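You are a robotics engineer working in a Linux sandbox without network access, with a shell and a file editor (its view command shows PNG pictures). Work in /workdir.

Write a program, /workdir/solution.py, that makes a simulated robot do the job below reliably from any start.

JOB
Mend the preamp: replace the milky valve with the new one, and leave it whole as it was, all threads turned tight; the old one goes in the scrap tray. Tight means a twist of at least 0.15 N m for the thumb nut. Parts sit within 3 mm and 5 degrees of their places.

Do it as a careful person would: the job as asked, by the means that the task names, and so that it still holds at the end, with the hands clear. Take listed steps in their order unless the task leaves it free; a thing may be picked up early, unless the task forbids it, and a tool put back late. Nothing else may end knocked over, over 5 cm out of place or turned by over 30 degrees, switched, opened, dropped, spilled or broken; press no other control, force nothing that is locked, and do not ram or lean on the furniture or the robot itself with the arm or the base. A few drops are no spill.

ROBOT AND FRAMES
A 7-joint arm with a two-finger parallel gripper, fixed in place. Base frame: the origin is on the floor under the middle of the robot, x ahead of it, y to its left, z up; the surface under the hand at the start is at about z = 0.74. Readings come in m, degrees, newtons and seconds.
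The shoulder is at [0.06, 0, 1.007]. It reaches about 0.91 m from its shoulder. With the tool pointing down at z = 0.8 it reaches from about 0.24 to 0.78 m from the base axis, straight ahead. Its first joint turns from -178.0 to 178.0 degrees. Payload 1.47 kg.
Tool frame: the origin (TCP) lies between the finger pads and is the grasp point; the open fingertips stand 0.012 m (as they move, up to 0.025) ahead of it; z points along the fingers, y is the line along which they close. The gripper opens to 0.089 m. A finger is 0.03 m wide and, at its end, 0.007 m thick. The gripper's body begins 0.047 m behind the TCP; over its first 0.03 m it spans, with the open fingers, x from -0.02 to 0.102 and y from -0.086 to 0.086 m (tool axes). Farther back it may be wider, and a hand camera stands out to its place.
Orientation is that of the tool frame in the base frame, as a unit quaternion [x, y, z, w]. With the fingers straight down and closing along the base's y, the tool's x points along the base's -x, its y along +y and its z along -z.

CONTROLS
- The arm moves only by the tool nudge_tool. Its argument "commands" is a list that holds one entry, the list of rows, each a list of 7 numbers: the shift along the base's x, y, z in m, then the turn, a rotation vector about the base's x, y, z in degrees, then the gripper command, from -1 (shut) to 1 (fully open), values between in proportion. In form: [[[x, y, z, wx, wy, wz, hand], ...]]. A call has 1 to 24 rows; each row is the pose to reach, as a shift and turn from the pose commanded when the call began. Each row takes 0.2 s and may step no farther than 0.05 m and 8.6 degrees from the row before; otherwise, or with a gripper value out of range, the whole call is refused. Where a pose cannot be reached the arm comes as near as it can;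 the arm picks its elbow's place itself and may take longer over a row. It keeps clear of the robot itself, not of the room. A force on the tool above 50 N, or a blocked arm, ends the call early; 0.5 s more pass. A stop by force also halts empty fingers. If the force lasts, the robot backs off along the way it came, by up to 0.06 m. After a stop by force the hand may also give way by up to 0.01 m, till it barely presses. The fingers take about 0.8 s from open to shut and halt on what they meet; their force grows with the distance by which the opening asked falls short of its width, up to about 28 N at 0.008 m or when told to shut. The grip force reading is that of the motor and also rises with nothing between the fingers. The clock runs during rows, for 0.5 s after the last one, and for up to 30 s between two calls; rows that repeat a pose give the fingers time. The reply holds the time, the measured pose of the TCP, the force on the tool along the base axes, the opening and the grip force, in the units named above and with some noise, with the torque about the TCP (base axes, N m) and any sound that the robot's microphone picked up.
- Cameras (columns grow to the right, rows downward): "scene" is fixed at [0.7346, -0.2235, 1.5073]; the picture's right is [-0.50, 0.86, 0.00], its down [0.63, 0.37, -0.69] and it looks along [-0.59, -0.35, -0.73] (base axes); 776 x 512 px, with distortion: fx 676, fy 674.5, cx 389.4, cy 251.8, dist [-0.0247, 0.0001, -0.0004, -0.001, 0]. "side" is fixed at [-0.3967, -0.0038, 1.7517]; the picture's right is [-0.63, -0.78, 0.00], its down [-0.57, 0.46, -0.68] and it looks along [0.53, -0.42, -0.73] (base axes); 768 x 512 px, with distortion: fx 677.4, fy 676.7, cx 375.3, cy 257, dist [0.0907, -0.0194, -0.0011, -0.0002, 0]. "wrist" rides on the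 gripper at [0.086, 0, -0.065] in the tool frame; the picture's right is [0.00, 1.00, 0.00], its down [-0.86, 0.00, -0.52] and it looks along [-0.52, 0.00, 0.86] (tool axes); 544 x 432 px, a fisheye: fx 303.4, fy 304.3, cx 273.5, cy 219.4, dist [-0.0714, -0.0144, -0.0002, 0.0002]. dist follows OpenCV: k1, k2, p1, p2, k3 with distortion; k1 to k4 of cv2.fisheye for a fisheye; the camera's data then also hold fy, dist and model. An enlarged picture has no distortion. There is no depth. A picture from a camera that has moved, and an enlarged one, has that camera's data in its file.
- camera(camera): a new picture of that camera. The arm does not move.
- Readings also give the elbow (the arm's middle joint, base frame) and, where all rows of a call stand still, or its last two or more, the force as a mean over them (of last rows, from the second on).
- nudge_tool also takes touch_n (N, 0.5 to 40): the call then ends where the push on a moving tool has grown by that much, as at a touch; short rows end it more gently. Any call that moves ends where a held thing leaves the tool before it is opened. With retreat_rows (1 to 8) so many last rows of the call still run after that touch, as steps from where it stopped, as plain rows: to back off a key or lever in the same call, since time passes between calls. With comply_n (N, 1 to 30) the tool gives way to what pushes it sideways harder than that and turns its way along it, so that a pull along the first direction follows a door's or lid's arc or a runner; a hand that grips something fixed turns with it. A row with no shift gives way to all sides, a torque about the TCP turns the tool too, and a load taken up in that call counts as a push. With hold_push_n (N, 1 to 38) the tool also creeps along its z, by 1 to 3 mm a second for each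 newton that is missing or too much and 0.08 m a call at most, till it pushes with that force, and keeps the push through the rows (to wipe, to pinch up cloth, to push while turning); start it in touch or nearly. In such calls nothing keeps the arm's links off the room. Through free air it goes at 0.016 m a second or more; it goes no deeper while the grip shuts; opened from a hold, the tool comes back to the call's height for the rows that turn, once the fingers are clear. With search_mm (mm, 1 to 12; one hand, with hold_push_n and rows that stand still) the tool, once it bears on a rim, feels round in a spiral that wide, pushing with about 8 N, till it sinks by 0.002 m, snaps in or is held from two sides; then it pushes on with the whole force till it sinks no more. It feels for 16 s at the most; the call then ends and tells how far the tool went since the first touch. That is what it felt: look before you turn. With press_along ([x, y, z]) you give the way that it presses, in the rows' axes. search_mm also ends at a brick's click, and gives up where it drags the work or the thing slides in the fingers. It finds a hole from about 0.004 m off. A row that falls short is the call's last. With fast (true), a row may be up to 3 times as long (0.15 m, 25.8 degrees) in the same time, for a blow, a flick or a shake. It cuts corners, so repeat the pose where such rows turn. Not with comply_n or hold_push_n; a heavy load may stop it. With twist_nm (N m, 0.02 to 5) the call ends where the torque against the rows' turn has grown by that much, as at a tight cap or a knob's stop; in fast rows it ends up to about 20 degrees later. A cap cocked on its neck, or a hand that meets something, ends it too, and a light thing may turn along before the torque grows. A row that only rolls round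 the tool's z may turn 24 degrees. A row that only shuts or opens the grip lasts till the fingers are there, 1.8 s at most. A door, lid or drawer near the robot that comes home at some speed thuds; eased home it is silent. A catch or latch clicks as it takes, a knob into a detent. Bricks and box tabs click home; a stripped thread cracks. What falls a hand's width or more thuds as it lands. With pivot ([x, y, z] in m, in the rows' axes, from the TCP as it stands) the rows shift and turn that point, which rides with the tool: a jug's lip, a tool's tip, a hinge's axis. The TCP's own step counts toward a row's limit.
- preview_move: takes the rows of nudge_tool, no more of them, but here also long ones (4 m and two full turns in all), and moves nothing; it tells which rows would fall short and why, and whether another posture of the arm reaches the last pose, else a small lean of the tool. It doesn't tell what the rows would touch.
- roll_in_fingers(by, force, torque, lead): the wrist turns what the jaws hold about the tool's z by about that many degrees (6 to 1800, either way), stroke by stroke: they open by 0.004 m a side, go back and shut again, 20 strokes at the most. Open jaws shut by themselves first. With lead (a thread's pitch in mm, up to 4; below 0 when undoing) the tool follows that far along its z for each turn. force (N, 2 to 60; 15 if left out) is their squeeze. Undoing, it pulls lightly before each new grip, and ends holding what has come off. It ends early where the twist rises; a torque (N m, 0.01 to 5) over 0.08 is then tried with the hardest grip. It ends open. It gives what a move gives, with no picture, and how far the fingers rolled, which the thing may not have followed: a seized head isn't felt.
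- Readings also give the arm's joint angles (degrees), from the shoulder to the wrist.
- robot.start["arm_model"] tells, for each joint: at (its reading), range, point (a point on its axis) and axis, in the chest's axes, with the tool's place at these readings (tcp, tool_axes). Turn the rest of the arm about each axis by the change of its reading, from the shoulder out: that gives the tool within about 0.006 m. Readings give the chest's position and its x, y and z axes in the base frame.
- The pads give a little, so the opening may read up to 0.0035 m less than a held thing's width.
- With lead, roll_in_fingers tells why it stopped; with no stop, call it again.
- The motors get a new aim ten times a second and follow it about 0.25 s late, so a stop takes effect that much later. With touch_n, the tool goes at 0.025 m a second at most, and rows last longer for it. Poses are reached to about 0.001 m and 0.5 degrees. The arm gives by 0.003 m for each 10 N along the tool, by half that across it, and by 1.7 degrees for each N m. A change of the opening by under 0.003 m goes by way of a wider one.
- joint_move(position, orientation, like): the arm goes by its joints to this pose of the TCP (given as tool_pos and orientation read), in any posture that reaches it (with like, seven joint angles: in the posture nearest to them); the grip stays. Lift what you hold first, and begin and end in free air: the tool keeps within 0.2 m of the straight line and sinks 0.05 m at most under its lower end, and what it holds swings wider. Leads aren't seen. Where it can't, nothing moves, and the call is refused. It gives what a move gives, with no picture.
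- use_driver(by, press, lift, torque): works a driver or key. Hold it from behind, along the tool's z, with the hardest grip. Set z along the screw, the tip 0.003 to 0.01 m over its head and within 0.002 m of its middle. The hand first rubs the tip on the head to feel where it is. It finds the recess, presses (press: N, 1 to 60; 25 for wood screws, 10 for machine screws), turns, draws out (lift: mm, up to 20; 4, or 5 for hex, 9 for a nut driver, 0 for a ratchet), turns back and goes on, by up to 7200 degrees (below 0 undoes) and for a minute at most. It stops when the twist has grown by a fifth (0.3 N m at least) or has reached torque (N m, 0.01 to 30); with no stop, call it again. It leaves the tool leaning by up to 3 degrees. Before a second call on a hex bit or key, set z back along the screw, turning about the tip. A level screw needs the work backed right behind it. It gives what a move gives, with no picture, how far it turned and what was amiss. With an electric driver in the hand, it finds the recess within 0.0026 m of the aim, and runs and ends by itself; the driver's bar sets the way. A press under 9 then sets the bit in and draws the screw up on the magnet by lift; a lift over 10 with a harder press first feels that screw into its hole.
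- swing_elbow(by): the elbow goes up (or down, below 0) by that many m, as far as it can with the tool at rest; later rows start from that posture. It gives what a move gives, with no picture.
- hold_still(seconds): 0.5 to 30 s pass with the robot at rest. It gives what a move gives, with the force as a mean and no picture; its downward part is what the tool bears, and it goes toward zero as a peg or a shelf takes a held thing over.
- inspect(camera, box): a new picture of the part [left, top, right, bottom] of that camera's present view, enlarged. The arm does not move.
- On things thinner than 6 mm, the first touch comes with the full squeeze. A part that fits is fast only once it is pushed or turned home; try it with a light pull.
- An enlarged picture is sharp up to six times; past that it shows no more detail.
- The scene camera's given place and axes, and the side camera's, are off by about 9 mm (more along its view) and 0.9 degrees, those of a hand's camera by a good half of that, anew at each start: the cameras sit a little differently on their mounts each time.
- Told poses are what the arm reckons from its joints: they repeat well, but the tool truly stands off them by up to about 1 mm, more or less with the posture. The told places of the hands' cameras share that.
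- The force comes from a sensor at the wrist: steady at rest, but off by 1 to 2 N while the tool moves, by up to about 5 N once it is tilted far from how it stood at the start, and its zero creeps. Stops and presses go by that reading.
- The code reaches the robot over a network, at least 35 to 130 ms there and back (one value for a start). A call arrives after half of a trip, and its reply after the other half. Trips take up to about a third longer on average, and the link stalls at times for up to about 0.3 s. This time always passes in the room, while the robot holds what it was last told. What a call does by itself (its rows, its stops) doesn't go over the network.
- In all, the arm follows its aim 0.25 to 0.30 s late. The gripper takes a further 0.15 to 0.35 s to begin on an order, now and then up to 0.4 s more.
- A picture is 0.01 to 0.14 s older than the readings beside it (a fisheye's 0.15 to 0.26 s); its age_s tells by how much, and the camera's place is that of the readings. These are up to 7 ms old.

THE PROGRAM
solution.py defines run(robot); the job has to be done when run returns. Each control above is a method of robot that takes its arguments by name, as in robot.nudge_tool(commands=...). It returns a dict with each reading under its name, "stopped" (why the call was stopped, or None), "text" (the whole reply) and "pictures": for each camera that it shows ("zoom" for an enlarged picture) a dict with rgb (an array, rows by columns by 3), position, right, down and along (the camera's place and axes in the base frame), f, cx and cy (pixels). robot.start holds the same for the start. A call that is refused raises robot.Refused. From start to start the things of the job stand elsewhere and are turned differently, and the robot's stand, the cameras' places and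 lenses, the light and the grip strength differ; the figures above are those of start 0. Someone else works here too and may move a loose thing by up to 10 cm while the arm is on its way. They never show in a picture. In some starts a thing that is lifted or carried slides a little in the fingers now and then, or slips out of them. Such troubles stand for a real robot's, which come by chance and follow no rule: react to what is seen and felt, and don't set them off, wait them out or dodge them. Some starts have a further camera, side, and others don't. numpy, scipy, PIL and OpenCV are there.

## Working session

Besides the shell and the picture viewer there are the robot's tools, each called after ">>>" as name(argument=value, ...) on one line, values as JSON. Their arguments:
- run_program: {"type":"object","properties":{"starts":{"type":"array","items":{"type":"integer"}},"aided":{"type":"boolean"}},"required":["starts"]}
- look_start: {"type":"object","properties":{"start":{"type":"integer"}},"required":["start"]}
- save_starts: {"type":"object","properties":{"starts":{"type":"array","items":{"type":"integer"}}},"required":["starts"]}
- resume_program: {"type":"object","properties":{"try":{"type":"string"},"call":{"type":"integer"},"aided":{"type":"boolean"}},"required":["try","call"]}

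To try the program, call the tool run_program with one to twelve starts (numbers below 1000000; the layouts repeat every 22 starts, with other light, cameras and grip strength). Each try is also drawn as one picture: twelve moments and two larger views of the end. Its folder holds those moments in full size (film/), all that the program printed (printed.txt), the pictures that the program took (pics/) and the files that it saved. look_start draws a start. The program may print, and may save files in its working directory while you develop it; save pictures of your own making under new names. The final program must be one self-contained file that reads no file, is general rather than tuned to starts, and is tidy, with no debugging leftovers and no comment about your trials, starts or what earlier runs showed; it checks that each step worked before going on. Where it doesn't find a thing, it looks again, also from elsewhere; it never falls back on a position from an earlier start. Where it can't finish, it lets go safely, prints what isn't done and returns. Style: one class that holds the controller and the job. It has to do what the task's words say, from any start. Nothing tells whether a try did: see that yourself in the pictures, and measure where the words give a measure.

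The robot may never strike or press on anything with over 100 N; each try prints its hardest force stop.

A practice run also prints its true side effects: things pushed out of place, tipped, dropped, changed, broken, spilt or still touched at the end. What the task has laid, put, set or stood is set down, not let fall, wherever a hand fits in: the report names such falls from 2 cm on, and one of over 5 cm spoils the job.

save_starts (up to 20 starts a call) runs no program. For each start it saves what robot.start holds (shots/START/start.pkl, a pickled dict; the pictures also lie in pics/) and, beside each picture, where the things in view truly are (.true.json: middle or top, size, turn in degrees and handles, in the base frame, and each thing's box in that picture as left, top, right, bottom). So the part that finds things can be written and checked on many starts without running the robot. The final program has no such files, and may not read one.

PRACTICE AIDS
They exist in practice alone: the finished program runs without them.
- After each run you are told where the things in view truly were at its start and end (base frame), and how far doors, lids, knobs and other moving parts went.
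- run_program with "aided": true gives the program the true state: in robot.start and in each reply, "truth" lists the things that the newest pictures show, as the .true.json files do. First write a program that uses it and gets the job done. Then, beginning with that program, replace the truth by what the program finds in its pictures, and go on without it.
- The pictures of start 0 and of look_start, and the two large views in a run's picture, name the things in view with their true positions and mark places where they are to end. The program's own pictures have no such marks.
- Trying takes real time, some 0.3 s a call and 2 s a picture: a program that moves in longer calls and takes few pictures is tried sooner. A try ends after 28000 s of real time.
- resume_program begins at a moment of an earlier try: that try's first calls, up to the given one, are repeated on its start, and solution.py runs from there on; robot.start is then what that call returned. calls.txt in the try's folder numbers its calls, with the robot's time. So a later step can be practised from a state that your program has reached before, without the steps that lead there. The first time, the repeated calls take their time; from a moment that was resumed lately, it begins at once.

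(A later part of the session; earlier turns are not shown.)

```bash
cd /workdir && wc -l src/*.py && cat mk.sh && cat src/a_head.py
```

```text
  296 src/a2_map.py
  498 src/a_head.py
  873 src/b_class.py
   17 src/x_hand.py
   12 src/x_nut.py
   28 src/x_tight.py
   41 src/y_drop.py
  111 src/z_dev.py
 1876 total
#!/bin/bash
cd /workdir; cat src/a_head.py src/a2_map.py src/b_class.py > solution.py
for f in "$@"; do cat src/$f.py >> solution.py; done
python -m py_compile solution.py && (python -m pyflakes solution.py 2>/dev/null | head; wc -l solution.py)
"""Mend the preamp: swap the milky valve for the new one and close everything up again.

Lengths are in m and angles in degrees. A pose is a pair (position, rotation matrix).
The preamp's frame lies on the floor under the middle of its guard: x runs along the
guard, y from the preamp's front to its back.
"""
import functools
import itertools

import cv2
import numpy as np
from scipy import ndimage
from scipy.spatial.transform import Rotation

# The robot.
SHOULDER = np.array([0.06, 0.0, 1.007])
FULL_OPENING = 0.089
FINGERTIP, PAD = 0.0247, 0.0127     # ahead of the TCP, with the fingers nearly shut
# A finger's sections: where each begins and ends, back from the tip, and how thick it is there.
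FINGER = (((0, 0.016), (0.008, 0.008)), ((0.016, 0.04), (0.015, 0.016)), ((0.04, 0.082), (0.018, 0.054)))
WRIST_REACH = 0.638         # from the shoulder to the wrist joint
ROLL_LIMIT = 163.0          # of the last joint
CRUISE = 1.16               # a height of the TCP that clears everything on the bench
FINGERS_DOWN = np.diag([-1.0, 1.0, -1.0])
UP = np.array([0.0, 0.0, 1.0])

# The parts.
NUTS = ('left nut', 'right nut')
BENCH = 0.74
CHASSIS_TOP = BENCH + 0.046
SOCKET_TOP = BENCH + 0.059
GUARD_TOP = BENCH + 0.144
STUD_TOP = BENCH + 0.154
STUD_X, SOCKET_X = 0.068, 0.026
GUARD_HALF, GUARD_HEIGHT = (0.08, 0.026), 0.049
NUT_RADIUS, NUT_HEIGHT, THREAD_PITCH = 0.0121, 0.016, 0.0008
HEAD_HEIGHT, COLLAR_RADIUS = 0.011, 0.0055
VALVE_RADIUS, VALVE_LENGTH = 0.0146, 0.085
BASE_RADIUS, BASE_SPAN = 0.0156, (0.013, 0.032)     # the valve's base, from the spigot's tip
STRIPE_RADIUS, STRIPE_SPAN = 0.0159, (0.017, 0.028)
LYING = 91.5                # the lean of a valve that lies on its side
PROPPED = (25, 48, 70, 112, 135, 155)       # leans at which a fallen valve is looked for
TRAY_HALF, TRAY_HEIGHT, TRAY_FLOOR = (0.0425, 0.0625), 0.028, 0.004
TIGHT, WELL_TIGHT = 0.15, 0.24      # N m: what is asked, and what is aimed for

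# The work.
NUT_GRIP, VALVE_GRIP = 0.0115, 0.069    # the TCP over a nut's top, and over a valve's tip
STROKE = 324.0              # of the wrist on a thread
MOST_SETBACKS = 14
HOVER = 0.06                # from where a part is looked at before it is gripped
# Where the hand camera surveys the bench from, in the preamp's frame: x, y, heading and pitch.
SURVEY = ((-0.3, -0.08, 0, 0), (-0.05, -0.08, 0, 0), (0.2, -0.08, 0, 0),
          (0.3, 0.12, 270, 20), (0.05, 0.15, 270, 20), (-0.2, 0.15, 270, 20),
          (-0.1, -0.08, 180, 0), (0.2, -0.1, 180, 0), (0.42, -0.1, 180, 0))

# The map of the bench: its cell size and its extent in the preamp's frame.
CELL = 0.004
MAP_LOW, MAP_HIGH = np.array([-0.48, -0.36]), np.array([0.48, 0.36])
LEVELS = BENCH + 0.006 + 0.008 * np.arange(36)

# Channel weights that make an outline a rising edge, going from the part outward.
DARK = np.array([1.0, 1.0, 1.0]) / 3
BRASS = np.array([-0.5, -0.5, 1.0])
MILKY = np.array([0.4, 0.4, -1.1])
TEAL = np.array([1.0, -0.5, -0.5])
RED = np.array([-0.4, 1.0, 0.0])


def require(condition, setback):
    """A setback ends the present attempt at a step."""
    if not condition:
        raise RuntimeError(setback)


def turn(axis, angle):
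    """Rotation matrix about 'x', 'y' or 'z'."""
    c, s = np.cos(np.radians(angle)), np.sin(np.radians(angle))
    rows = {'x': [[1, 0, 0], [0, c, -s], [0, s, c]],
            'y': [[c, 0, s], [0, 1, 0], [-s, 0, c]],
            'z': [[c, -s, 0], [s, c, 0], [0, 0, 1]]}
    return np.array(rows[axis])


def wrap(angle):
    return (angle + 180) % 360 - 180


def bearing(vector):
    return np.degrees(np.arctan2(vector[1], vector[0]))


def unit(vector):
    return vector / (np.linalg.norm(vector, axis=-1, keepdims=True) + 1e-12)


def ramp(value, zero, one):
    return np.clip((value - zero) / (one - zero), 0, 1)


def tool_down(heading, pitch=0.0):
    """The fingers down and the hand camera looking along heading; a pitch raises the camera."""
    return turn('z', heading) @ turn('y', pitch) @ FINGERS_DOWN


def heading_of(rotation):
    return bearing(rotation[:, 1]) - 90


def compose(outer, inner):
    return outer[0] + outer[1] @ inner[0], outer[1] @ inner[1]


def invert(pose):
    return -pose[1].T @ pose[0], pose[1].T


def raised(pose, height):
    return pose[0] + height * UP, pose[1]


def turned(pose, angle):
    """A pose turned about its own z."""
    return pose[0], pose[1] @ turn('z', angle)


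def leaning(rotation, angle):
    """The rotation after the smallest turn that leaves its z so far from upright."""
    axis = unit(np.cross(rotation[:, 2], UP))
    return Rotation.from_rotvec(axis * (lean(rotation) - angle), degrees=True).as_matrix() @ rotation


def lean(rotation):
    """How far the z of a rotation is from upright."""
    return np.degrees(np.arccos(np.clip(rotation[2, 2], -1, 1)))


def tilt_of(tool):
    """How far the fingers of a tool pose are from pointing straight down."""
    return lean(tool[1] @ FINGERS_DOWN)


def arm_posture(positions, rotations):
    """With the elbow up: the wrist's distance from the shoulder, and the angles of the last three joints."""
    along = rotations[..., 2]
    flange = positions - 0.247 * along - SHOULDER
    offset = unit(flange * [1, 1, 0])
    for _ in range(5):
        wrist = flange - 0.076 * offset
        distance, outward = np.linalg.norm(wrist, axis=-1), unit(wrist * [1, 1, 0])
        slope = np.arcsin(wrist[..., 2] / distance) - 0.2225 - np.arccos(
            np.clip((distance ** 2 + 0.351 ** 2 - 0.298 ** 2) / (2 * 0.351 * distance), -1, 1))
        forearm = np.cos(slope)[..., None] * outward + np.sin(slope)[..., None] * UP
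        cosine = (forearm * along).sum(-1)
        offset = unit(forearm - cosine[..., None] * along)
    swivel = np.arccos(np.clip((unit(np.cross(forearm, along)) * np.cross(UP, outward)).sum(-1), -1, 1))
    roll = np.arctan2(-(offset * rotations[..., 1]).sum(-1), (offset * rotations[..., 0]).sum(-1))
    return distance, *np.degrees([swivel, np.arccos(np.clip(cosine, -1, 1)), roll])


def roll_for(tool):
    return arm_posture(*tool)[3]


def reachable(positions, rotations):
    """Whether the arm takes these poses with its wrist well away from its limits."""
    distance, swivel, bend, roll = arm_posture(positions, rotations)
    return (distance < WRIST_REACH) & (distance > 0.125) & (swivel < 70) & (bend > 14) & (np.abs(roll) < ROLL_LIMIT)


def within_reach(pose):
    """The pose, drawn toward the shoulder as far as the arm's length asks for."""
    position, rotation = pose
    inward = unit((SHOULDER - position) * [1, 1, 0])
    for _ in range(4):
        position = position + inward * max(0.0, arm_posture(position, rotation)[0] - WRIST_REACH)
    return position, rotation


def box_points(low, high, spacing):
    """Points on the faces of a box."""
    ticks = [np.linspace(a, b, max(2, int(np.ceil((b - a) / spacing)) + 1)) for a, b in zip(low, high)]
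    points = np.array(list(itertools.product(*ticks)))
    return points[(np.isclose(points, low) | np.isclose(points, high)).any(1)]


def finger_sections(opening):
    """Points on each section of the two fingers, in the tool frame."""
    tip = FINGERTIP - 0.0127 * ramp(opening, 0.04, FULL_OPENING) ** 2
    sections = []
    for (ends, thickness), side in itertools.product(FINGER, (-1, 1)):
        x, y, back = box_points((-0.015, 0, ends[0]), (0.015, thickness[1], ends[1]), 0.01).T
        y = y * np.interp(back, ends, thickness) / thickness[1]
        sections.append(np.stack([x, side * (opening / 2 + y), tip - back], 1))
    return sections


@functools.lru_cache(maxsize=8)
def hand_points(opening):
    """Points on the fingers, the hand, its camera and the wrist, in the tool frame."""
    return np.vstack([*finger_sections(opening),
                      box_points((-0.022, -0.07, -0.077), (0.022, 0.07, -0.047), 0.016),
                      box_points((-0.04, -0.06, -0.1), (0.04, 0.06, -0.077), 0.024),
                      box_points((0.04, -0.022, -0.12), (0.104, 0.022, -0.047), 0.016),
                      box_points((-0.06, -0.06, -0.29), (0.06, 0.06, -0.1), 0.032)])


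def project(view, points, mount=None):
    """Pixels of base-frame points; mount is a further shift and turn of the camera."""
    local = (np.asarray(points) - view['position']) @ view['axes']
    if mount is not None:
        local = (local - mount[:3]) @ Rotation.from_rotvec(mount[3:]).as_matrix()
    x, y, z = local[..., 0], local[..., 1], local[..., 2]
    k = view.get('dist', np.zeros(4))
    if view.get('model') == 'fisheye':
        radius = np.hypot(x, y) + 1e-12
        angle = np.arctan2(radius, z)
        scale = np.where(angle < 1.2, angle * np.polyval([*k[3::-1], 1], angle ** 2), 9) / radius
    else:
        z = np.maximum(z, 1e-6)
        scale = np.polyval([k[1], k[0], 1], np.minimum((x * x + y * y) / (z * z), 1)) / z
    return np.stack([view['cx'] + view['f'] * x * scale,
                     view['cy'] + view.get('fy', view['f']) * y * scale], -1)


def sample(image, pixels):
    """Image values at an array of pixels; NaN outside the image."""
    grid = np.clip(pixels.reshape(-1, pixels.shape[-2], 2), -9, 9999).astype(np.float32)
    values = cv2.remap(image, grid, None, cv2.INTER_LINEAR, borderValue=(np.nan,) * 4)
    return values.reshape(pixels.shape[:-1] + image.shape[2:])


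def colour_maps(rgb, bench=None):
    """Soft maps of the materials in a picture, judged against the colour of the bench.

    Returns the maps and the bench's two log colour ratios, which are found unless given.
    """
    logs = np.log(cv2.GaussianBlur(rgb.astype(np.float32), (0, 0), 0.9) + 4)
    red, blue, light = logs[..., 0] - logs[..., 1], logs[..., 2] - logs[..., 1], logs.mean(2)
    bright = light >= np.percentile(light, 50)
    if bench is None:
        woody = bright & (red > 0.05) & (red < -0.85 * blue) & (blue < -0.2) & (blue > -0.9)
        bench = np.median([red[woody], blue[woody]], 1) if woody.any() else np.array([0.2, -0.4])
    red, blue = red - float(bench[0]), blue - float(bench[1])
    tint = ramp(np.abs(red + 0.4 * blue), 0.085, 0.05) * ramp(blue, 0.15, 0.08) * ramp(blue, -0.32, -0.22)
    lit = bright & (tint > 0.5)
    light = light - float(np.median(light[lit] if lit.any() else light[bright]))
    teal = ramp(red, -0.19, -0.25) * ramp(light, -2.2, -1.7) * ramp(blue, 0.55, 0.45)
    glare = ramp(light, 0.05, 0.2) * ramp(blue, 0.2, 0.1) * ramp(red, 0.0, -0.06) * (1 - tint)
    maps = {'wood': tint * ramp(light, -1.0, -0.7),
            'brass': np.maximum(ramp(blue, -0.25, -0.45) * ramp(red, 0.45, 0.3), glare),
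            'red': ramp(red, 0.35, 0.55),
            'teal': teal,
            'dark': ramp(light, -0.6, -1.1) * ramp(red, 0.3, 0.15) * ramp(blue, -0.35, -0.2) * (1 - teal),
            'white': ramp(blue, 0.12, 0.2) * ramp(light, -0.75, -0.4) * ramp(np.abs(red + 0.12), 0.12, 0.08),
            'light': light}
    return maps, bench


def told_pose(picture):
    return np.array(picture['position']), np.stack([picture['right'], picture['down'], picture['along']], 1)


def make_view(picture, mount, bench, screens=()):
    """A picture with its camera's true pose and its material maps; clouds of points screen parts of it."""
    view = dict(picture, told=told_pose(picture))
    view['position'], view['axes'] = compose(view['told'], mount)
    maps, view['bench'] = colour_maps(picture['rgb'], bench)
    gains = np.exp([view['bench'][0], 0, view['bench'][1]]).astype(np.float32)
    maps['balanced'] = cv2.GaussianBlur(picture['rgb'].astype(np.float32), (0, 0), 0.7) / gains
    hidden = np.zeros(picture['rgb'].shape[:2], np.uint8)
    if picture.get('model') == 'fisheye':
        hidden = 1 - cv2.circle(hidden, (int(picture['cx']), int(picture['cy'])), int(0.88 * picture['f']), 1, -1)
    for cloud in screens:
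        cv2.fillConvexPoly(hidden, cv2.convexHull(project(view, cloud).astype(np.int32)), 1)
    for name, image in maps.items():
        image[hidden > 0] = np.nan
        view[name] = image
    return view


def plane(centre, yaw, low, high, cell, z):
    """A level grid of base-frame points; columns run along the turned x, rows along y."""
    x, y = np.meshgrid(np.arange(low[0], high[0] + 1e-9, cell), np.arange(low[1], high[1] + 1e-9, cell))
    return np.dstack([x, y, 0 * x]) @ turn('z', yaw).T + [centre[0], centre[1], z]


def seen(views, material, points):
    """For each view, how much the points look like a material; NaN where they are not in sight."""
    return np.stack([sample(view[material], project(view, points)) for view in views])


def agreed(values, share):
    """The value that lies a share of the way up among the views that see a point."""
    count = np.isfinite(values).sum(0)
    rank = (share * np.maximum(count - 1, 0) + 0.5).astype(int)
    return np.nan_to_num(np.take_along_axis(np.sort(values, 0), rank[None], 0)[0])


def patch(cell, yaw, half, centre=(0, 0), rounding=0.0, rim=0.0):
    """An averaging kernel over a turned, rounded rectangle, or over a rim of that width round it."""
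    reach = int(np.hypot(abs(centre[0]) + half[0], abs(centre[1]) + half[1]) / cell + rim / cell) + 2
    local = plane((0, 0), -yaw, [-reach * cell] * 2, [reach * cell] * 2, cell, 0)[..., :2]
    beyond = np.abs(local - centre) - half + rounding
    distance = np.linalg.norm(np.maximum(beyond, 0), axis=2) + np.minimum(beyond.max(2), 0) - rounding
    kernel = ramp(distance, rim + cell / 2, rim - cell / 2)
    if rim:
        kernel = kernel - ramp(distance, cell / 2, -cell / 2)
    return (kernel / kernel.sum()).astype(np.float32)


def average(image, kernel):
    return cv2.filter2D(image.astype(np.float32), -1, kernel, borderType=cv2.BORDER_CONSTANT)


def peaks(score, count, apart):
    """The rows and columns of the highest peaks of a score map, some cells apart."""
    score = score.astype(np.float32)
    found = []
    for _ in range(count):
        row, column = np.unravel_index(np.argmax(score), score.shape)
        found.append((row, column))
        cv2.circle(score, (int(column), int(row)), int(apart), -9.0, -1)
    return found


def arc(centre, radius, weights, count=16, span=(0, 360)):
    """Outline points of a level circle, a row each: point, tangent, outward way, channel weights."""
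    angles = np.radians(span[0] + (span[1] - span[0]) * (np.arange(count) + 0.5) / count)
    outward = np.stack([np.cos(angles), np.sin(angles), 0 * angles], 1)
    return np.hstack([centre + radius * outward, np.cross(UP, outward), outward, np.tile(weights, (count, 1))])


def rectangle(centre, half, weights, counts):
    """Outline points of a level rectangle, with so many on each side along x and along y."""
    rows = []
    for along, side in itertools.product((0, 1), (-1, 1)):
        tangent, outward = np.eye(3)[along], side * np.eye(3)[1 - along]
        for share in (np.arange(counts[along]) + 0.5) / counts[along] * 1.8 - 0.9:
            point = centre + share * half[along] * tangent + half[1 - along] * outward
            rows.append([*point, *tangent, *outward, *weights])
    return np.array(rows)


def aside(eye, radius):
    """How far round an upright cylinder a camera at eye sees to either side."""
    return np.degrees(np.arccos(min(1.0, radius / (np.hypot(*eye[:2]) + 1e-9))))


def flanks(eye, radius, heights, weights):
    """Outline points at some heights on the two sides of an upright cylinder, for a camera at eye."""
    ways = [turn('z', bearing(eye) + side * aside(eye, radius))[:, 0] for side in (-1, 1)]
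    return np.array([[*(radius * way + height * UP), *UP, *way, *weights] for way in ways for height in heights])


def placed(outline, position, rotation):
    """An outline moved from its part's frame into the base frame."""
    vectors = outline[:, :9].reshape(-1, 3) @ rotation.T
    return np.hstack([vectors.reshape(-1, 9) + [*position, *[0] * 6], outline[:, 9:]])


def nut_outline(eye, bore, weights):
    """A nut's outline for a camera at eye, with its bore if asked. Its origin is the middle of its top face."""
    def rim(radius, height, facing, half=70):
        middle = bearing(-eye * steep * facing)
        points = arc(height * UP, radius, weights, 16, (middle - half, middle + half))
        points[:, 8] = facing
        return points

    steep = unit(eye + HEAD_HEIGHT / 2 * UP)[2]
    top, bottom = rim(NUT_RADIUS, 0, 1), rim(NUT_RADIUS, -HEAD_HEIGHT, -1)
    parts = [top if steep > 0 else bottom]
    if abs(steep) < 0.68:
        parts = [top, bottom[:4], bottom[-4:], flanks(eye, NUT_RADIUS, np.linspace(-0.002, -0.009, 5), weights)]
    if abs(steep) < 0.45:
        parts.append(rim(COLLAR_RADIUS, -NUT_HEIGHT, -1, 45))
    elif bore:
        parts.append(arc((steep < 0) * -NUT_HEIGHT * UP, 0.0026, DARK, 24))
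    return np.vstack(parts)


def guard_outline(slots):
    """The guard's top plate, whose middle is its origin: its rim and, if asked, its slots."""
    return np.vstack([rectangle(np.zeros(3), np.subtract(GUARD_HALF, 0.0002), DARK, (16, 6))]
                     + slots * [rectangle(np.array([x, 0, 0]), (0.0019, 0.0169), DARK, (1, 2))
                                for x in np.linspace(-0.045, 0.045, 10)])


def chassis_outline(eye):
    """Those upper edges of the chassis that stand out against the bench, in the preamp's frame."""
    outline = rectangle(np.array([0, 0.02375, CHASSIS_TOP - 0.003]), (0.094, 0.05905), TEAL, (24, 16))
    outline = outline[((eye - outline[:, :3]) * outline[:, 6:9]).sum(1) < -0.004]
    for low, high in (((-0.083, -0.029, GUARD_TOP - GUARD_HEIGHT), (0.083, 0.029, GUARD_TOP + NUT_HEIGHT)),
                      ((-0.077, 0.04, CHASSIS_TOP), (-0.013, 0.078, CHASSIS_TOP + 0.049)),
                      ((0.035, 0.047, CHASSIS_TOP), (0.065, 0.078, CHASSIS_TOP + 0.043))):
        crossings = (np.array([low, high]) - eye)[:, None] / (outline[:, :3] - eye)
        outline = outline[crossings.min(0).max(1) > crossings.max(0).min(1)]
    return outline


def tray_outline(eye):
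    """The tray against the bench: its foot on the near sides, its wider rim on the others."""
    foot = rectangle(np.zeros(3), np.subtract(TRAY_HALF, 0.0025), RED, (10, 14))
    rim = rectangle(TRAY_HEIGHT * UP, np.subtract(TRAY_HALF, 0.0007), RED, (10, 14))
    return np.where(((eye - foot[:, :3]) * foot[:, 6:9]).sum(1, keepdims=True) > 0.02, foot, rim)


def socket_outline(eye, holes):
    """A socket's top face, which is its origin: its far rim and, if asked, its eight pin holes."""
    away = bearing(-eye)
    pins = [arc(turn('z', angle) @ [0.00873, 0, 0], 0.0014, DARK, 6) for angle in np.arange(22.5, 360, 45)]
    return np.vstack([arc(np.zeros(3), 0.018, -DARK, 24, (away - 80, away + 80))] + holes * pins)


def valve_outline(eye, glass):
    """A valve's outline for a camera at eye, with its glass if that has channel weights.

    Its origin is the spigot's tip, and its z points to the dome.
    """
    above = eye[2] > BASE_SPAN[0]
    middle, half = (bearing(eye), min(aside(eye, BASE_RADIUS) - 5, 65)) if above else (bearing(-eye), 65)
    rim = arc(BASE_SPAN[0] * UP, BASE_RADIUS - 0.0003, DARK, 20, (middle - half, middle + half))
    rim[:, 6:9] = (0.2 if above else -0.2) * rim[:, 6:9] - UP
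    parts = [rim, flanks(eye, STRIPE_RADIUS, np.linspace(0.015, 0.03, 8), DARK)]
    if glass is not None:
        centre = (VALVE_LENGTH - VALVE_RADIUS) * UP
        sight = unit(eye - centre)
        across = unit(np.cross(UP, sight))
        frame = np.stack([np.cross(sight, across), -across, sight], 1)
        parts += [placed(arc(np.zeros(3), VALVE_RADIUS, glass, 20, (-80, 80)), centre, frame),
                  flanks(eye, VALVE_RADIUS, np.linspace(0.04 if glass is DARK else 0.057, 0.07, 6), glass)]
    return np.vstack(parts)


def find_edges(view, outline, reach, mount):
    """Looks across each outline point for its edge: pixels, normals in m a pixel, and weights."""
    points = outline[:, :3]
    pixels, ahead, outside = (project(view, points + 1e-4 * step, mount)
                              for step in (0, outline[:, 3:6], outline[:, 6:9]))
    normals = unit((ahead - pixels)[:, ::-1] * [1, -1])
    normals *= np.sign((normals * (outside - pixels)).sum(1))[:, None]
    scale = view['f'] / np.linalg.norm(points - view['position'], axis=1)
    half = int(np.ceil(max(2.0, reach * np.median(scale)) * 2))
    steps = 0.5 * np.arange(-half - 1, half + 2)
    colours = sample(view['balanced'], pixels[:, None] + steps[:, None] * normals[:, None])
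    profile = (colours * outline[:, None, 9:]).sum(2)
    slope, steps = np.nan_to_num(profile[:, 2:] - profile[:, :-2]), steps[1:-1]
    rows = np.arange(len(points))
    best = np.argmax(slope * np.exp(-0.5 * (steps / steps[-1]) ** 2), 1)
    inside = (best > 0) & (best < len(steps) - 1)
    for _ in range(3):
        best = np.clip(best, 1, len(steps) - 2)
        before, here, after = (slope[rows, best + k] for k in (-1, 0, 1))
        offset = steps[best] + 0.25 * np.clip((before - after) / np.minimum(before - 2 * here + after, -1e-6), -2, 2)
        best = best + np.argmax([before, here, after], 0) - 1
    weights = inside * ramp(here, 0.8, 3.0)
    weights[np.isnan(profile[:, half + 1])] = np.nan
    return pixels + offset[:, None] * normals, normals / scale[:, None], weights


def fit_outline(views, outline, pose, spread, reaches, calibrate=False):
    """Fits a part's outline to the edges in some views.

    spread gives the expected errors of the pose: shifts along and turns about the part's axes.
    Returns the pose, the share of the outline that lies on edges and, if asked, the camera's mount.
    """
    scales = np.array([*spread[:3], *np.radians(spread[3:])] + calibrate * ([0.01] * 3 + [0.015] * 3))

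    def unpack(state):
        change = state * scales
        rotation = pose[1] @ Rotation.from_rotvec(change[3:6]).as_matrix()
        return pose[0] + pose[1] @ change[:3], rotation, change[6:] if calibrate else None

    def misses(state):
        position, rotation, mount = unpack(state)
        return np.concatenate([
            ((project(view, shape[:, :3] @ rotation.T + position, mount) - pixels) * normals).sum(1)
            for view, shape, pixels, normals, _ in matches])

    state = np.zeros(len(scales))
    for reach in reaches:
        position, rotation, mount = unpack(state)
        shapes = [(view, outline((view['position'] - position) @ rotation)) for view in views]
        matches = [(view, shape, *find_edges(view, placed(shape, position, rotation), reach, mount))
                   for view, shape in shapes if len(shape)]
        if not matches:
            return pose, 0.0, mount
        weights = np.concatenate([match[4] for match in matches])
        noise = max(reach / 4, 0.0002)
        for _ in range(3):
            miss = misses(state)
            slopes = np.stack([(misses(state + step) - miss) / 1e-3 for step in 1e-3 * np.eye(len(state))], 1)
            trust = np.nan_to_num(weights) / (noise ** 2 + miss ** 2) / 4
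            state = state - np.linalg.solve(slopes.T @ (slopes * trust[:, None]) + np.eye(len(state)),
                                            slopes.T @ (trust * miss) + state)
    in_sight = np.isfinite(weights)
    on_edge = np.nan_to_num(weights) * (np.abs(misses(state)) < 0.7 * reaches[-1])
    position, rotation, mount = unpack(state)
    return (position, rotation), on_edge.sum() / max(in_sight.sum(), len(weights) / 3), mount
```

```bash
cd /workdir && cat src/a2_map.py
```

```text
def cylinder_points(radius, low, high, spacing, centre=(0, 0)):
    """Points on an upright cylinder and its two ends."""
    points = box_points((-radius, -radius, low), (radius, radius, high), spacing)
    points[:, :2] *= (np.abs(points[:, :2]).max(1) / (np.hypot(*points[:, :2].T) + 1e-9))[:, None]
    return points + [*centre, 0]


@functools.lru_cache(maxsize=None)
def part_points(name, spacing):
    """Points on a part, in its own frame."""
    if name in NUTS:
        return np.vstack([cylinder_points(NUT_RADIUS, -HEAD_HEIGHT, 0, spacing),
                          cylinder_points(COLLAR_RADIUS, -NUT_HEIGHT, -HEAD_HEIGHT, spacing)])
    if name == 'guard':
        return box_points((*np.negative(GUARD_HALF), -GUARD_HEIGHT), (*GUARD_HALF, 0), spacing)
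    if name == 'tray':
        points = box_points((*np.negative(TRAY_HALF), 0), (*TRAY_HALF, TRAY_HEIGHT), spacing)
        return points[(np.abs(points[:, :2]) > np.subtract(TRAY_HALF, 0.004)).any(1)]
    if name == 'preamp':
        return np.vstack([box_points((-0.094, -0.035, BENCH), (0.094, 0.083, CHASSIS_TOP), spacing),
                          box_points((0.054, -0.053, BENCH), (0.074, -0.035, BENCH + 0.034), spacing),
                          box_points((-0.074, 0.043, CHASSIS_TOP), (-0.016, 0.075, BENCH + 0.092), spacing),
                          cylinder_points(0.0125, CHASSIS_TOP, BENCH + 0.086, spacing, (0.05, 0.0625)),
                          *[cylinder_points(radius, CHASSIS_TOP, top, spacing, (side * x, 0)) for side in (-1, 1)
                            for radius, top, x in ((0.004, STUD_TOP, STUD_X), (0.018, SOCKET_TOP, SOCKET_X))]])
    return np.vstack([cylinder_points(0.01, 0, BASE_SPAN[0], spacing),
                      cylinder_points(BASE_RADIUS, BASE_SPAN[0], VALVE_LENGTH - 0.008, spacing),
                      cylinder_points(0.009, VALVE_LENGTH - 0.008, VALVE_LENGTH, spacing)])


def moved(pose, points):
    return np.asarray(points) @ pose[1].T + pose[0]


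def scan(views, frame):
    """What the views agree on at each cell and level of the map that lies in a frame."""
    layers = []
    for z in LEVELS:
        points = plane(frame[0], bearing(frame[1][:, 0]), MAP_LOW, MAP_HIGH, CELL, z)
        pixels = [project(view, points) for view in views]
        values = {material: np.stack([sample(view[material], place) for view, place in zip(views, pixels)])
                  for material in ('wood', 'dark', 'white', 'brass', 'red', 'teal')}
        layer = {material: agreed(value, 0.25) for material, value in values.items()}
        layer['views'] = np.isfinite(values['wood']).sum(0)
        layer['solid'] = (values['wood'] > 0.7).sum(0) <= layer['views'] // 6
        layer['clear'] = (values['wood'] + values['red'] + values['teal'] > 0.7).sum(0) > layer['views'] // 6
        layer['wood'] = agreed(values['wood'], 0.5)
        layers.append(layer)
    return {key: np.array([layer[key] for layer in layers]) for key in layers[0]}


def relief(volume, known):
    """The height of what stands on each cell, leaving out the known cells and what lies before the bench.

    A thing counts as far up as it is unbroken; round a thin dark neck, a wider head counts too.
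    """
    solid = volume['solid'] & ~known
    solid &= (np.cumsum(~volume['solid'][0], 0) > 0) | volume['solid'][0].all(0)
    standing = np.cumprod(ndimage.binary_dilation(solid, np.ones((1, 3, 3)), mask=np.roll(solid, 1, 0)), 0) > 0
    feet = ndimage.label(standing[1])[0]
    areas = np.bincount(feet.ravel())[feet] * CELL ** 2
    dark = solid & (volume['dark'] > 0.6) & (volume['views'] >= 2)
    necks = dark[6:9].all(0) & (areas < 0.006) & (feet > 0)
    heads = dark & ndimage.binary_dilation(necks, ndimage.iterate_structure(np.ones((3, 3)), 11))
    return np.where(standing | heads, LEVELS[:, None, None] + 0.004, BENCH).max(0)


def template(name, lying=False):
    """How a part shows in a scan: groups of (material, points inside it), and points just outside."""
    def ring(radius, *heights):
        return np.array([turn('z', angle) @ [radius, 0, z] for z in heights for angle in range(0, 360, 60)])

    if name in NUTS:
        return [('brass', ring(0.007, -0.004, -0.01))], np.vstack([ring(0.022, -0.008), ring(0.005, 0.024)])
    if name in ('guard', 'tray'):
        material, half, z = ('dark', GUARD_HALF, -0.004) if name == 'guard' else ('red', TRAY_HALF, 0.014)
        inner, outer = (rectangle(z * UP, np.add(half, gap), DARK, (6, 4))[:, :3] for gap in (-0.007, 0.009))
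        return [(material, inner)], outer
    glass = 'dark' if name == 'new valve' else 'white'
    groups = [(glass, ring(0.003, 0.056 if glass == 'dark' else 0.066)), (glass, ring(0.005, 0.074))]
    if lying or glass == 'dark':
        groups.insert(0, ('dark', ring(0.007, 0.022)))
    return groups, np.vstack([ring(0.026, 0.022, 0.05, 0.074), ring(0.004, -0.012, 0.102)])


def resting_rotations(name, step):
    """The ways in which a part can rest on a level surface, at yaws so far apart."""
    yaws = [turn('z', yaw) for yaw in range(0, 360, step)]
    if name in ('guard', 'tray'):
        return yaws[:len(yaws) // 2]
    lying = [yaw @ turn('y', 90 if name in NUTS else LYING) for yaw in yaws]
    return [np.eye(3)] + lying + [turn('y', 180)] * (name in NUTS)


def candidates(volume, name, support, count):
    """The best matches of a part that rests at some height: (score, pose in the map's frame)."""
    def mean(material, points):
        points = points[points[:, 2] > support]
        levels = np.abs(points[:, 2:] - LEVELS).argmin(1)
        shifts = -np.round(points[:, 1::-1] / CELL).astype(int)
        return np.mean([np.roll(volume[material][level], shift, (0, 1)) for level, shift in zip(levels, shifts)], 0)

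    def match(pose):
        groups, outside = template(name, lean(pose[1]) > 10)
        inside = np.prod([mean(material, moved(pose, points)) for material, points in groups], 0) ** (1 / len(groups))
        outside = moved(pose, outside)
        return inside * (1 - mean(groups[-1][0], outside)) ** 2 * (0.4 + 0.6 * mean('clear', outside))

    rotations = [np.eye(3)] if name in NUTS else resting_rotations(name, 10)
    propped = [turn('z', yaw) @ turn('y', angle) for yaw in range(0, 360, 15) for angle in PROPPED if 'valve' in name]
    poses = [resting_pose(name, rotation, support * UP) for rotation in rotations + propped]
    scores = np.array([match(pose) for pose in poses])
    scores[len(rotations):] *= 0.75
    found = []
    for row, column in peaks(scores.max(0), count, 0.02 / CELL):
        position, rotation = poses[scores[:, row, column].argmax()]
        position = position + [*(MAP_LOW + CELL * np.array([column, row])), 0]
        found.append((scores[:, row, column].max(), (position, rotation)))
    return found


def cells(frame, points):
    """The rows and columns of the map in a frame at which base-frame points lie."""
    local = np.clip(moved(invert(frame), points)[..., :2], MAP_LOW, MAP_HIGH)
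    index = np.round((local - MAP_LOW) / CELL).astype(int)
    return index[..., 1], index[..., 0]


def match_preamp(views, centre, reach):
    """The best match of the preamp near a point, by its teal chassis, dark middle and brass nuts."""
    cell = 0.006

    def layer(material, z):
        return agreed(seen(views, material, plane(centre, 0, [-reach] * 2, [reach] * 2, cell, z)), 0.5)

    teal, dark, brass = layer('teal', CHASSIS_TOP), layer('dark', GUARD_TOP), layer('brass', GUARD_TOP + NUT_HEIGHT)
    best = 0.0, None
    for yaw in range(0, 360, 6):
        nuts = [average(brass, patch(cell, yaw, (0.016, 0.016), (side * STUD_X, 0), 0.016)) for side in (-1, 1)]
        score = ((np.minimum(*nuts) + 0.02) * (average(teal, patch(cell, yaw, (0.095, 0.06), (0, 0.024))) + 0.02)
                 * (average(dark, patch(cell, yaw, (0.05, 0.022))) + 0.02))
        row, column = peaks(score, 1, 1)[0]
        if score[row, column] > best[0]:
            position = np.array([*(centre[:2] + cell * np.array([column, row]) - reach), 0])
            best = score[row, column], (position, turn('z', yaw))
    return best


def part_outline(name, eye, details):
    """A part's outline in its own frame; without details, only edges that have no close neighbours."""
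    if 'nut' in name:
        return nut_outline(eye, details, -DARK if name == 'glaring nut' else BRASS)
    if name == 'guard':
        return guard_outline(details)
    if name == 'tray':
        return tray_outline(eye)
    if name == 'socket':
        return socket_outline(eye, details)
    return valve_outline(eye, {'new valve': DARK, 'old valve': MILKY, 'held valve': None}[name])


def fit_part(views, name, pose, frame, spread, reaches):
    """Fits a part that may have shifted along and turned about the axes of a frame: its pose and quality."""
    inner, fits = compose(invert(frame), pose), []
    for shape in [name] + ['glaring nut'] * (name in NUTS):
        fitted = frame
        for details, stage in ((False, reaches[:-2]), (True, reaches[-2:])):
            fitted, quality, _ = fit_outline(
                views, lambda eye: placed(part_outline(shape, moved(invert(inner), eye), details), *inner),
                fitted, spread, stage)
        fits.append((compose(fitted, inner), quality))
        if quality > 0.8:
            break
    return max(fits, key=lambda fit: fit[1])


def round_valve(view, image, pose, radius, span, angles):
    """An image's values round a valve, at some angles from its x: the median over a span of heights."""
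    points = [[turn('z', angle) @ [radius, 0, z] for angle in angles] for z in np.linspace(*span, 8)]
    return np.median(sample(image, project(view, moved(pose, points))), 0)


def with_stripe(views, pose):
    """A valve's pose turned so that its x points to the white stripe; None if that isn't in sight."""
    angles, ridges = np.arange(360), []
    for view in views:
        light = round_valve(view, view['light'], pose, STRIPE_RADIUS, STRIPE_SPAN, angles)
        ridge = (np.mean([np.roll(light, step) for step in range(-5, 6)], 0)
                 - np.maximum(np.roll(light, 14), np.roll(light, -14)))
        facing = bearing(moved(invert(pose), view['position']))
        ridges.append(np.nan_to_num(ridge) * (np.abs(wrap(angles - facing)) < 66))
    ridge = np.max(ridges, 0)
    return turned(pose, ridge.argmax()) if ridge.max() > 0.25 else None


def stripe_angle(view, pose):
    """The angle from a valve's x to its stripe, seen aslant, by the stripe's nearer edge; None if not seen."""
    facing = bearing(moved(invert(pose), view['position']))
    angles = facing - np.sign(facing) * np.arange(20, 80, 0.25)
    light = np.nan_to_num(round_valve(view, view['balanced'].mean(2), pose, 0.0167, STRIPE_SPAN, angles))
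    floor, peak = np.median(light[:40]), light[:200].max()
    if peak < 1.5 * floor + 5:
        return None
    return angles[np.argmax(light > (floor + peak) / 2)] - np.sign(facing) * 6.8


def stripe_error(view, seat):
    """The angle from the socket's red mark to the stripe of the valve in it, seen head-on; None if not seen."""
    angles, offsets = np.arange(-40, 40.1, 0.5), []
    for weights, radius, span in ((DARK, STRIPE_RADIUS, STRIPE_SPAN), ((1, -1, 0), 0.0183, (0.003, 0.011))):
        profile = round_valve(view, view['balanced'] @ np.float32(weights), seat, radius, span, angles)
        profile = np.nan_to_num(profile - np.nanmedian(profile))
        if profile.max() < 8:
            return None
        offsets.append(radius * np.average(angles, weights=np.clip(profile / profile.max() - 0.4, 0, 0.3)))
    return (offsets[0] - offsets[1]) / STRIPE_RADIUS


def lying_grasp(pose, along, half, pitch, side=0):
    """A grasp over a lying part, so far along it; the hand leans toward its top unless half is 180."""
    rotation = Rotation.from_rotvec(side * pose[1][:, 2], degrees=True).as_matrix()
    rotation = rotation @ tool_down(bearing(pose[1][:, 2]) + half, pitch)
    corner = rotation @ [-0.015 * np.sign(pitch), 0, FINGERTIP]
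    return moved(pose, along * UP) - 0.012 * UP - corner, rotation


def nut_grasps(pose):
    """Grasps of a nut's head, with it in the middle of the pads or near their corners."""
    head, lying = moved(pose, -HEAD_HEIGHT / 2 * UP), 45 < lean(pose[1]) < 135
    headings = bearing(pose[1][:, 2]) + np.array([0, 180]) if lying else range(0, 360, 10)
    depth = NUT_GRIP + HEAD_HEIGHT / 2
    for heading, pitch in itertools.product(headings, (0, -20, 20, 50, 60)):
        rotation = tool_down(heading, pitch)
        for x, z in itertools.product((0, -0.007, 0.007, -0.012), (depth, depth + 0.0025, depth + 0.0047)):
            yield abs(x) / 0.01 + (z - depth) / 0.005, (head - rotation @ [x, 0, z], rotation)


def grasps(name, pose):
    """The tool poses in which a resting part can be gripped, each after a cost for a poorer hold."""
    if name in NUTS:
        return list(nut_grasps(pose))
    if name == 'guard':
        return [(abs(x) / 0.03 + z / 0.01, compose(pose, (np.array([x, 0, z]), tool_down(half))))
                for x in (0, -0.02, 0.02, -0.04, 0.04) for z in (0.004, 0.012) for half in (0, 180)]
    if lean(pose[1]) < 10:
        return [(0, (moved(pose, VALVE_GRIP * UP), tool_down(bearing(pose[1][:, 0]) + heading, pitch)))
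                for heading in range(0, 360, 4) for pitch in (0, -10, 10, -20, 20, -30, 30)]
    return [(abs(along - 0.05) / 0.04 + abs(side) / 30, lying_grasp(pose, along, half, pitch, side))
            for along in (0.052, 0.044, 0.06, 0.036, 0.068, 0.028, 0.02) for half in (0, 180)
            for pitch in range(-20, 61, 10) for side in (0, -15, 15)]


def least_lean(name, in_hand):
    """The least lean at which a held part can be set down so that it settles, with the hand off the bench."""
    leans, spare = ((0, 10, 20, 90, 100, 110, 180), -0.002) if name in NUTS else ((0, LYING), 0.01)
    rotation, hand = FINGERS_DOWN @ in_hand[1], moved(invert(in_hand), hand_points(width_of(name) + 0.02))
    for angle in leans:
        upward = leaning(rotation, angle)[2]
        height = (hand @ upward).min() - (part_points(name, 0.004) @ upward).min()
        if name == 'guard' or abs(lean(rotation) - angle) < 61 and height > spare:
            return angle
    return leans[-1]


def suits_righting(name, grasp, pose):
    """The merit of a grasp of a fallen part: the nearer to upright it can then be set down, the better."""
    in_hand = compose(invert(grasp), pose)
    angle = least_lean(name, in_hand)
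    if angle > lean(pose[1]) - 10:
        return 0
    return (lean(pose[1]) - angle) / 20 - abs(lean(FINGERS_DOWN @ in_hand[1]) - angle) ** 2 / 3000


def on_tray_floor(tray, rotation):
    """A valve of that rotation in the tray's frame, placed so that it lies in the middle once it has swung flat."""
    depth = (part_points('old valve', 0.004) @ rotation.T)[:, 2].min()
    return compose(tray, ((TRAY_FLOOR - depth) * UP - unit(rotation[:, 2] * [1, 1, 0]) * VALVE_LENGTH / 2, rotation))


def middle_of(name, pose=(0 * UP, np.eye(3))):
    """The middle of a part that is in some pose."""
    heights = part_points(name, 0.02)[:, 2]
    return moved(pose, (heights.min() + heights.max()) / 2 * UP)


def resting_pose(name, rotation, point):
    """The pose in which a part of that rotation rests with its middle over a point of a level surface."""
    lowest = (part_points(name, 0.004) @ rotation[2]).min()
    return point - [*(rotation @ middle_of(name))[:2], lowest], rotation


def width_of(name):
    """A part's width between the fingers."""
    return 2 * (NUT_RADIUS if name in NUTS else GUARD_HALF[1] if name == 'guard' else VALVE_RADIUS)
```

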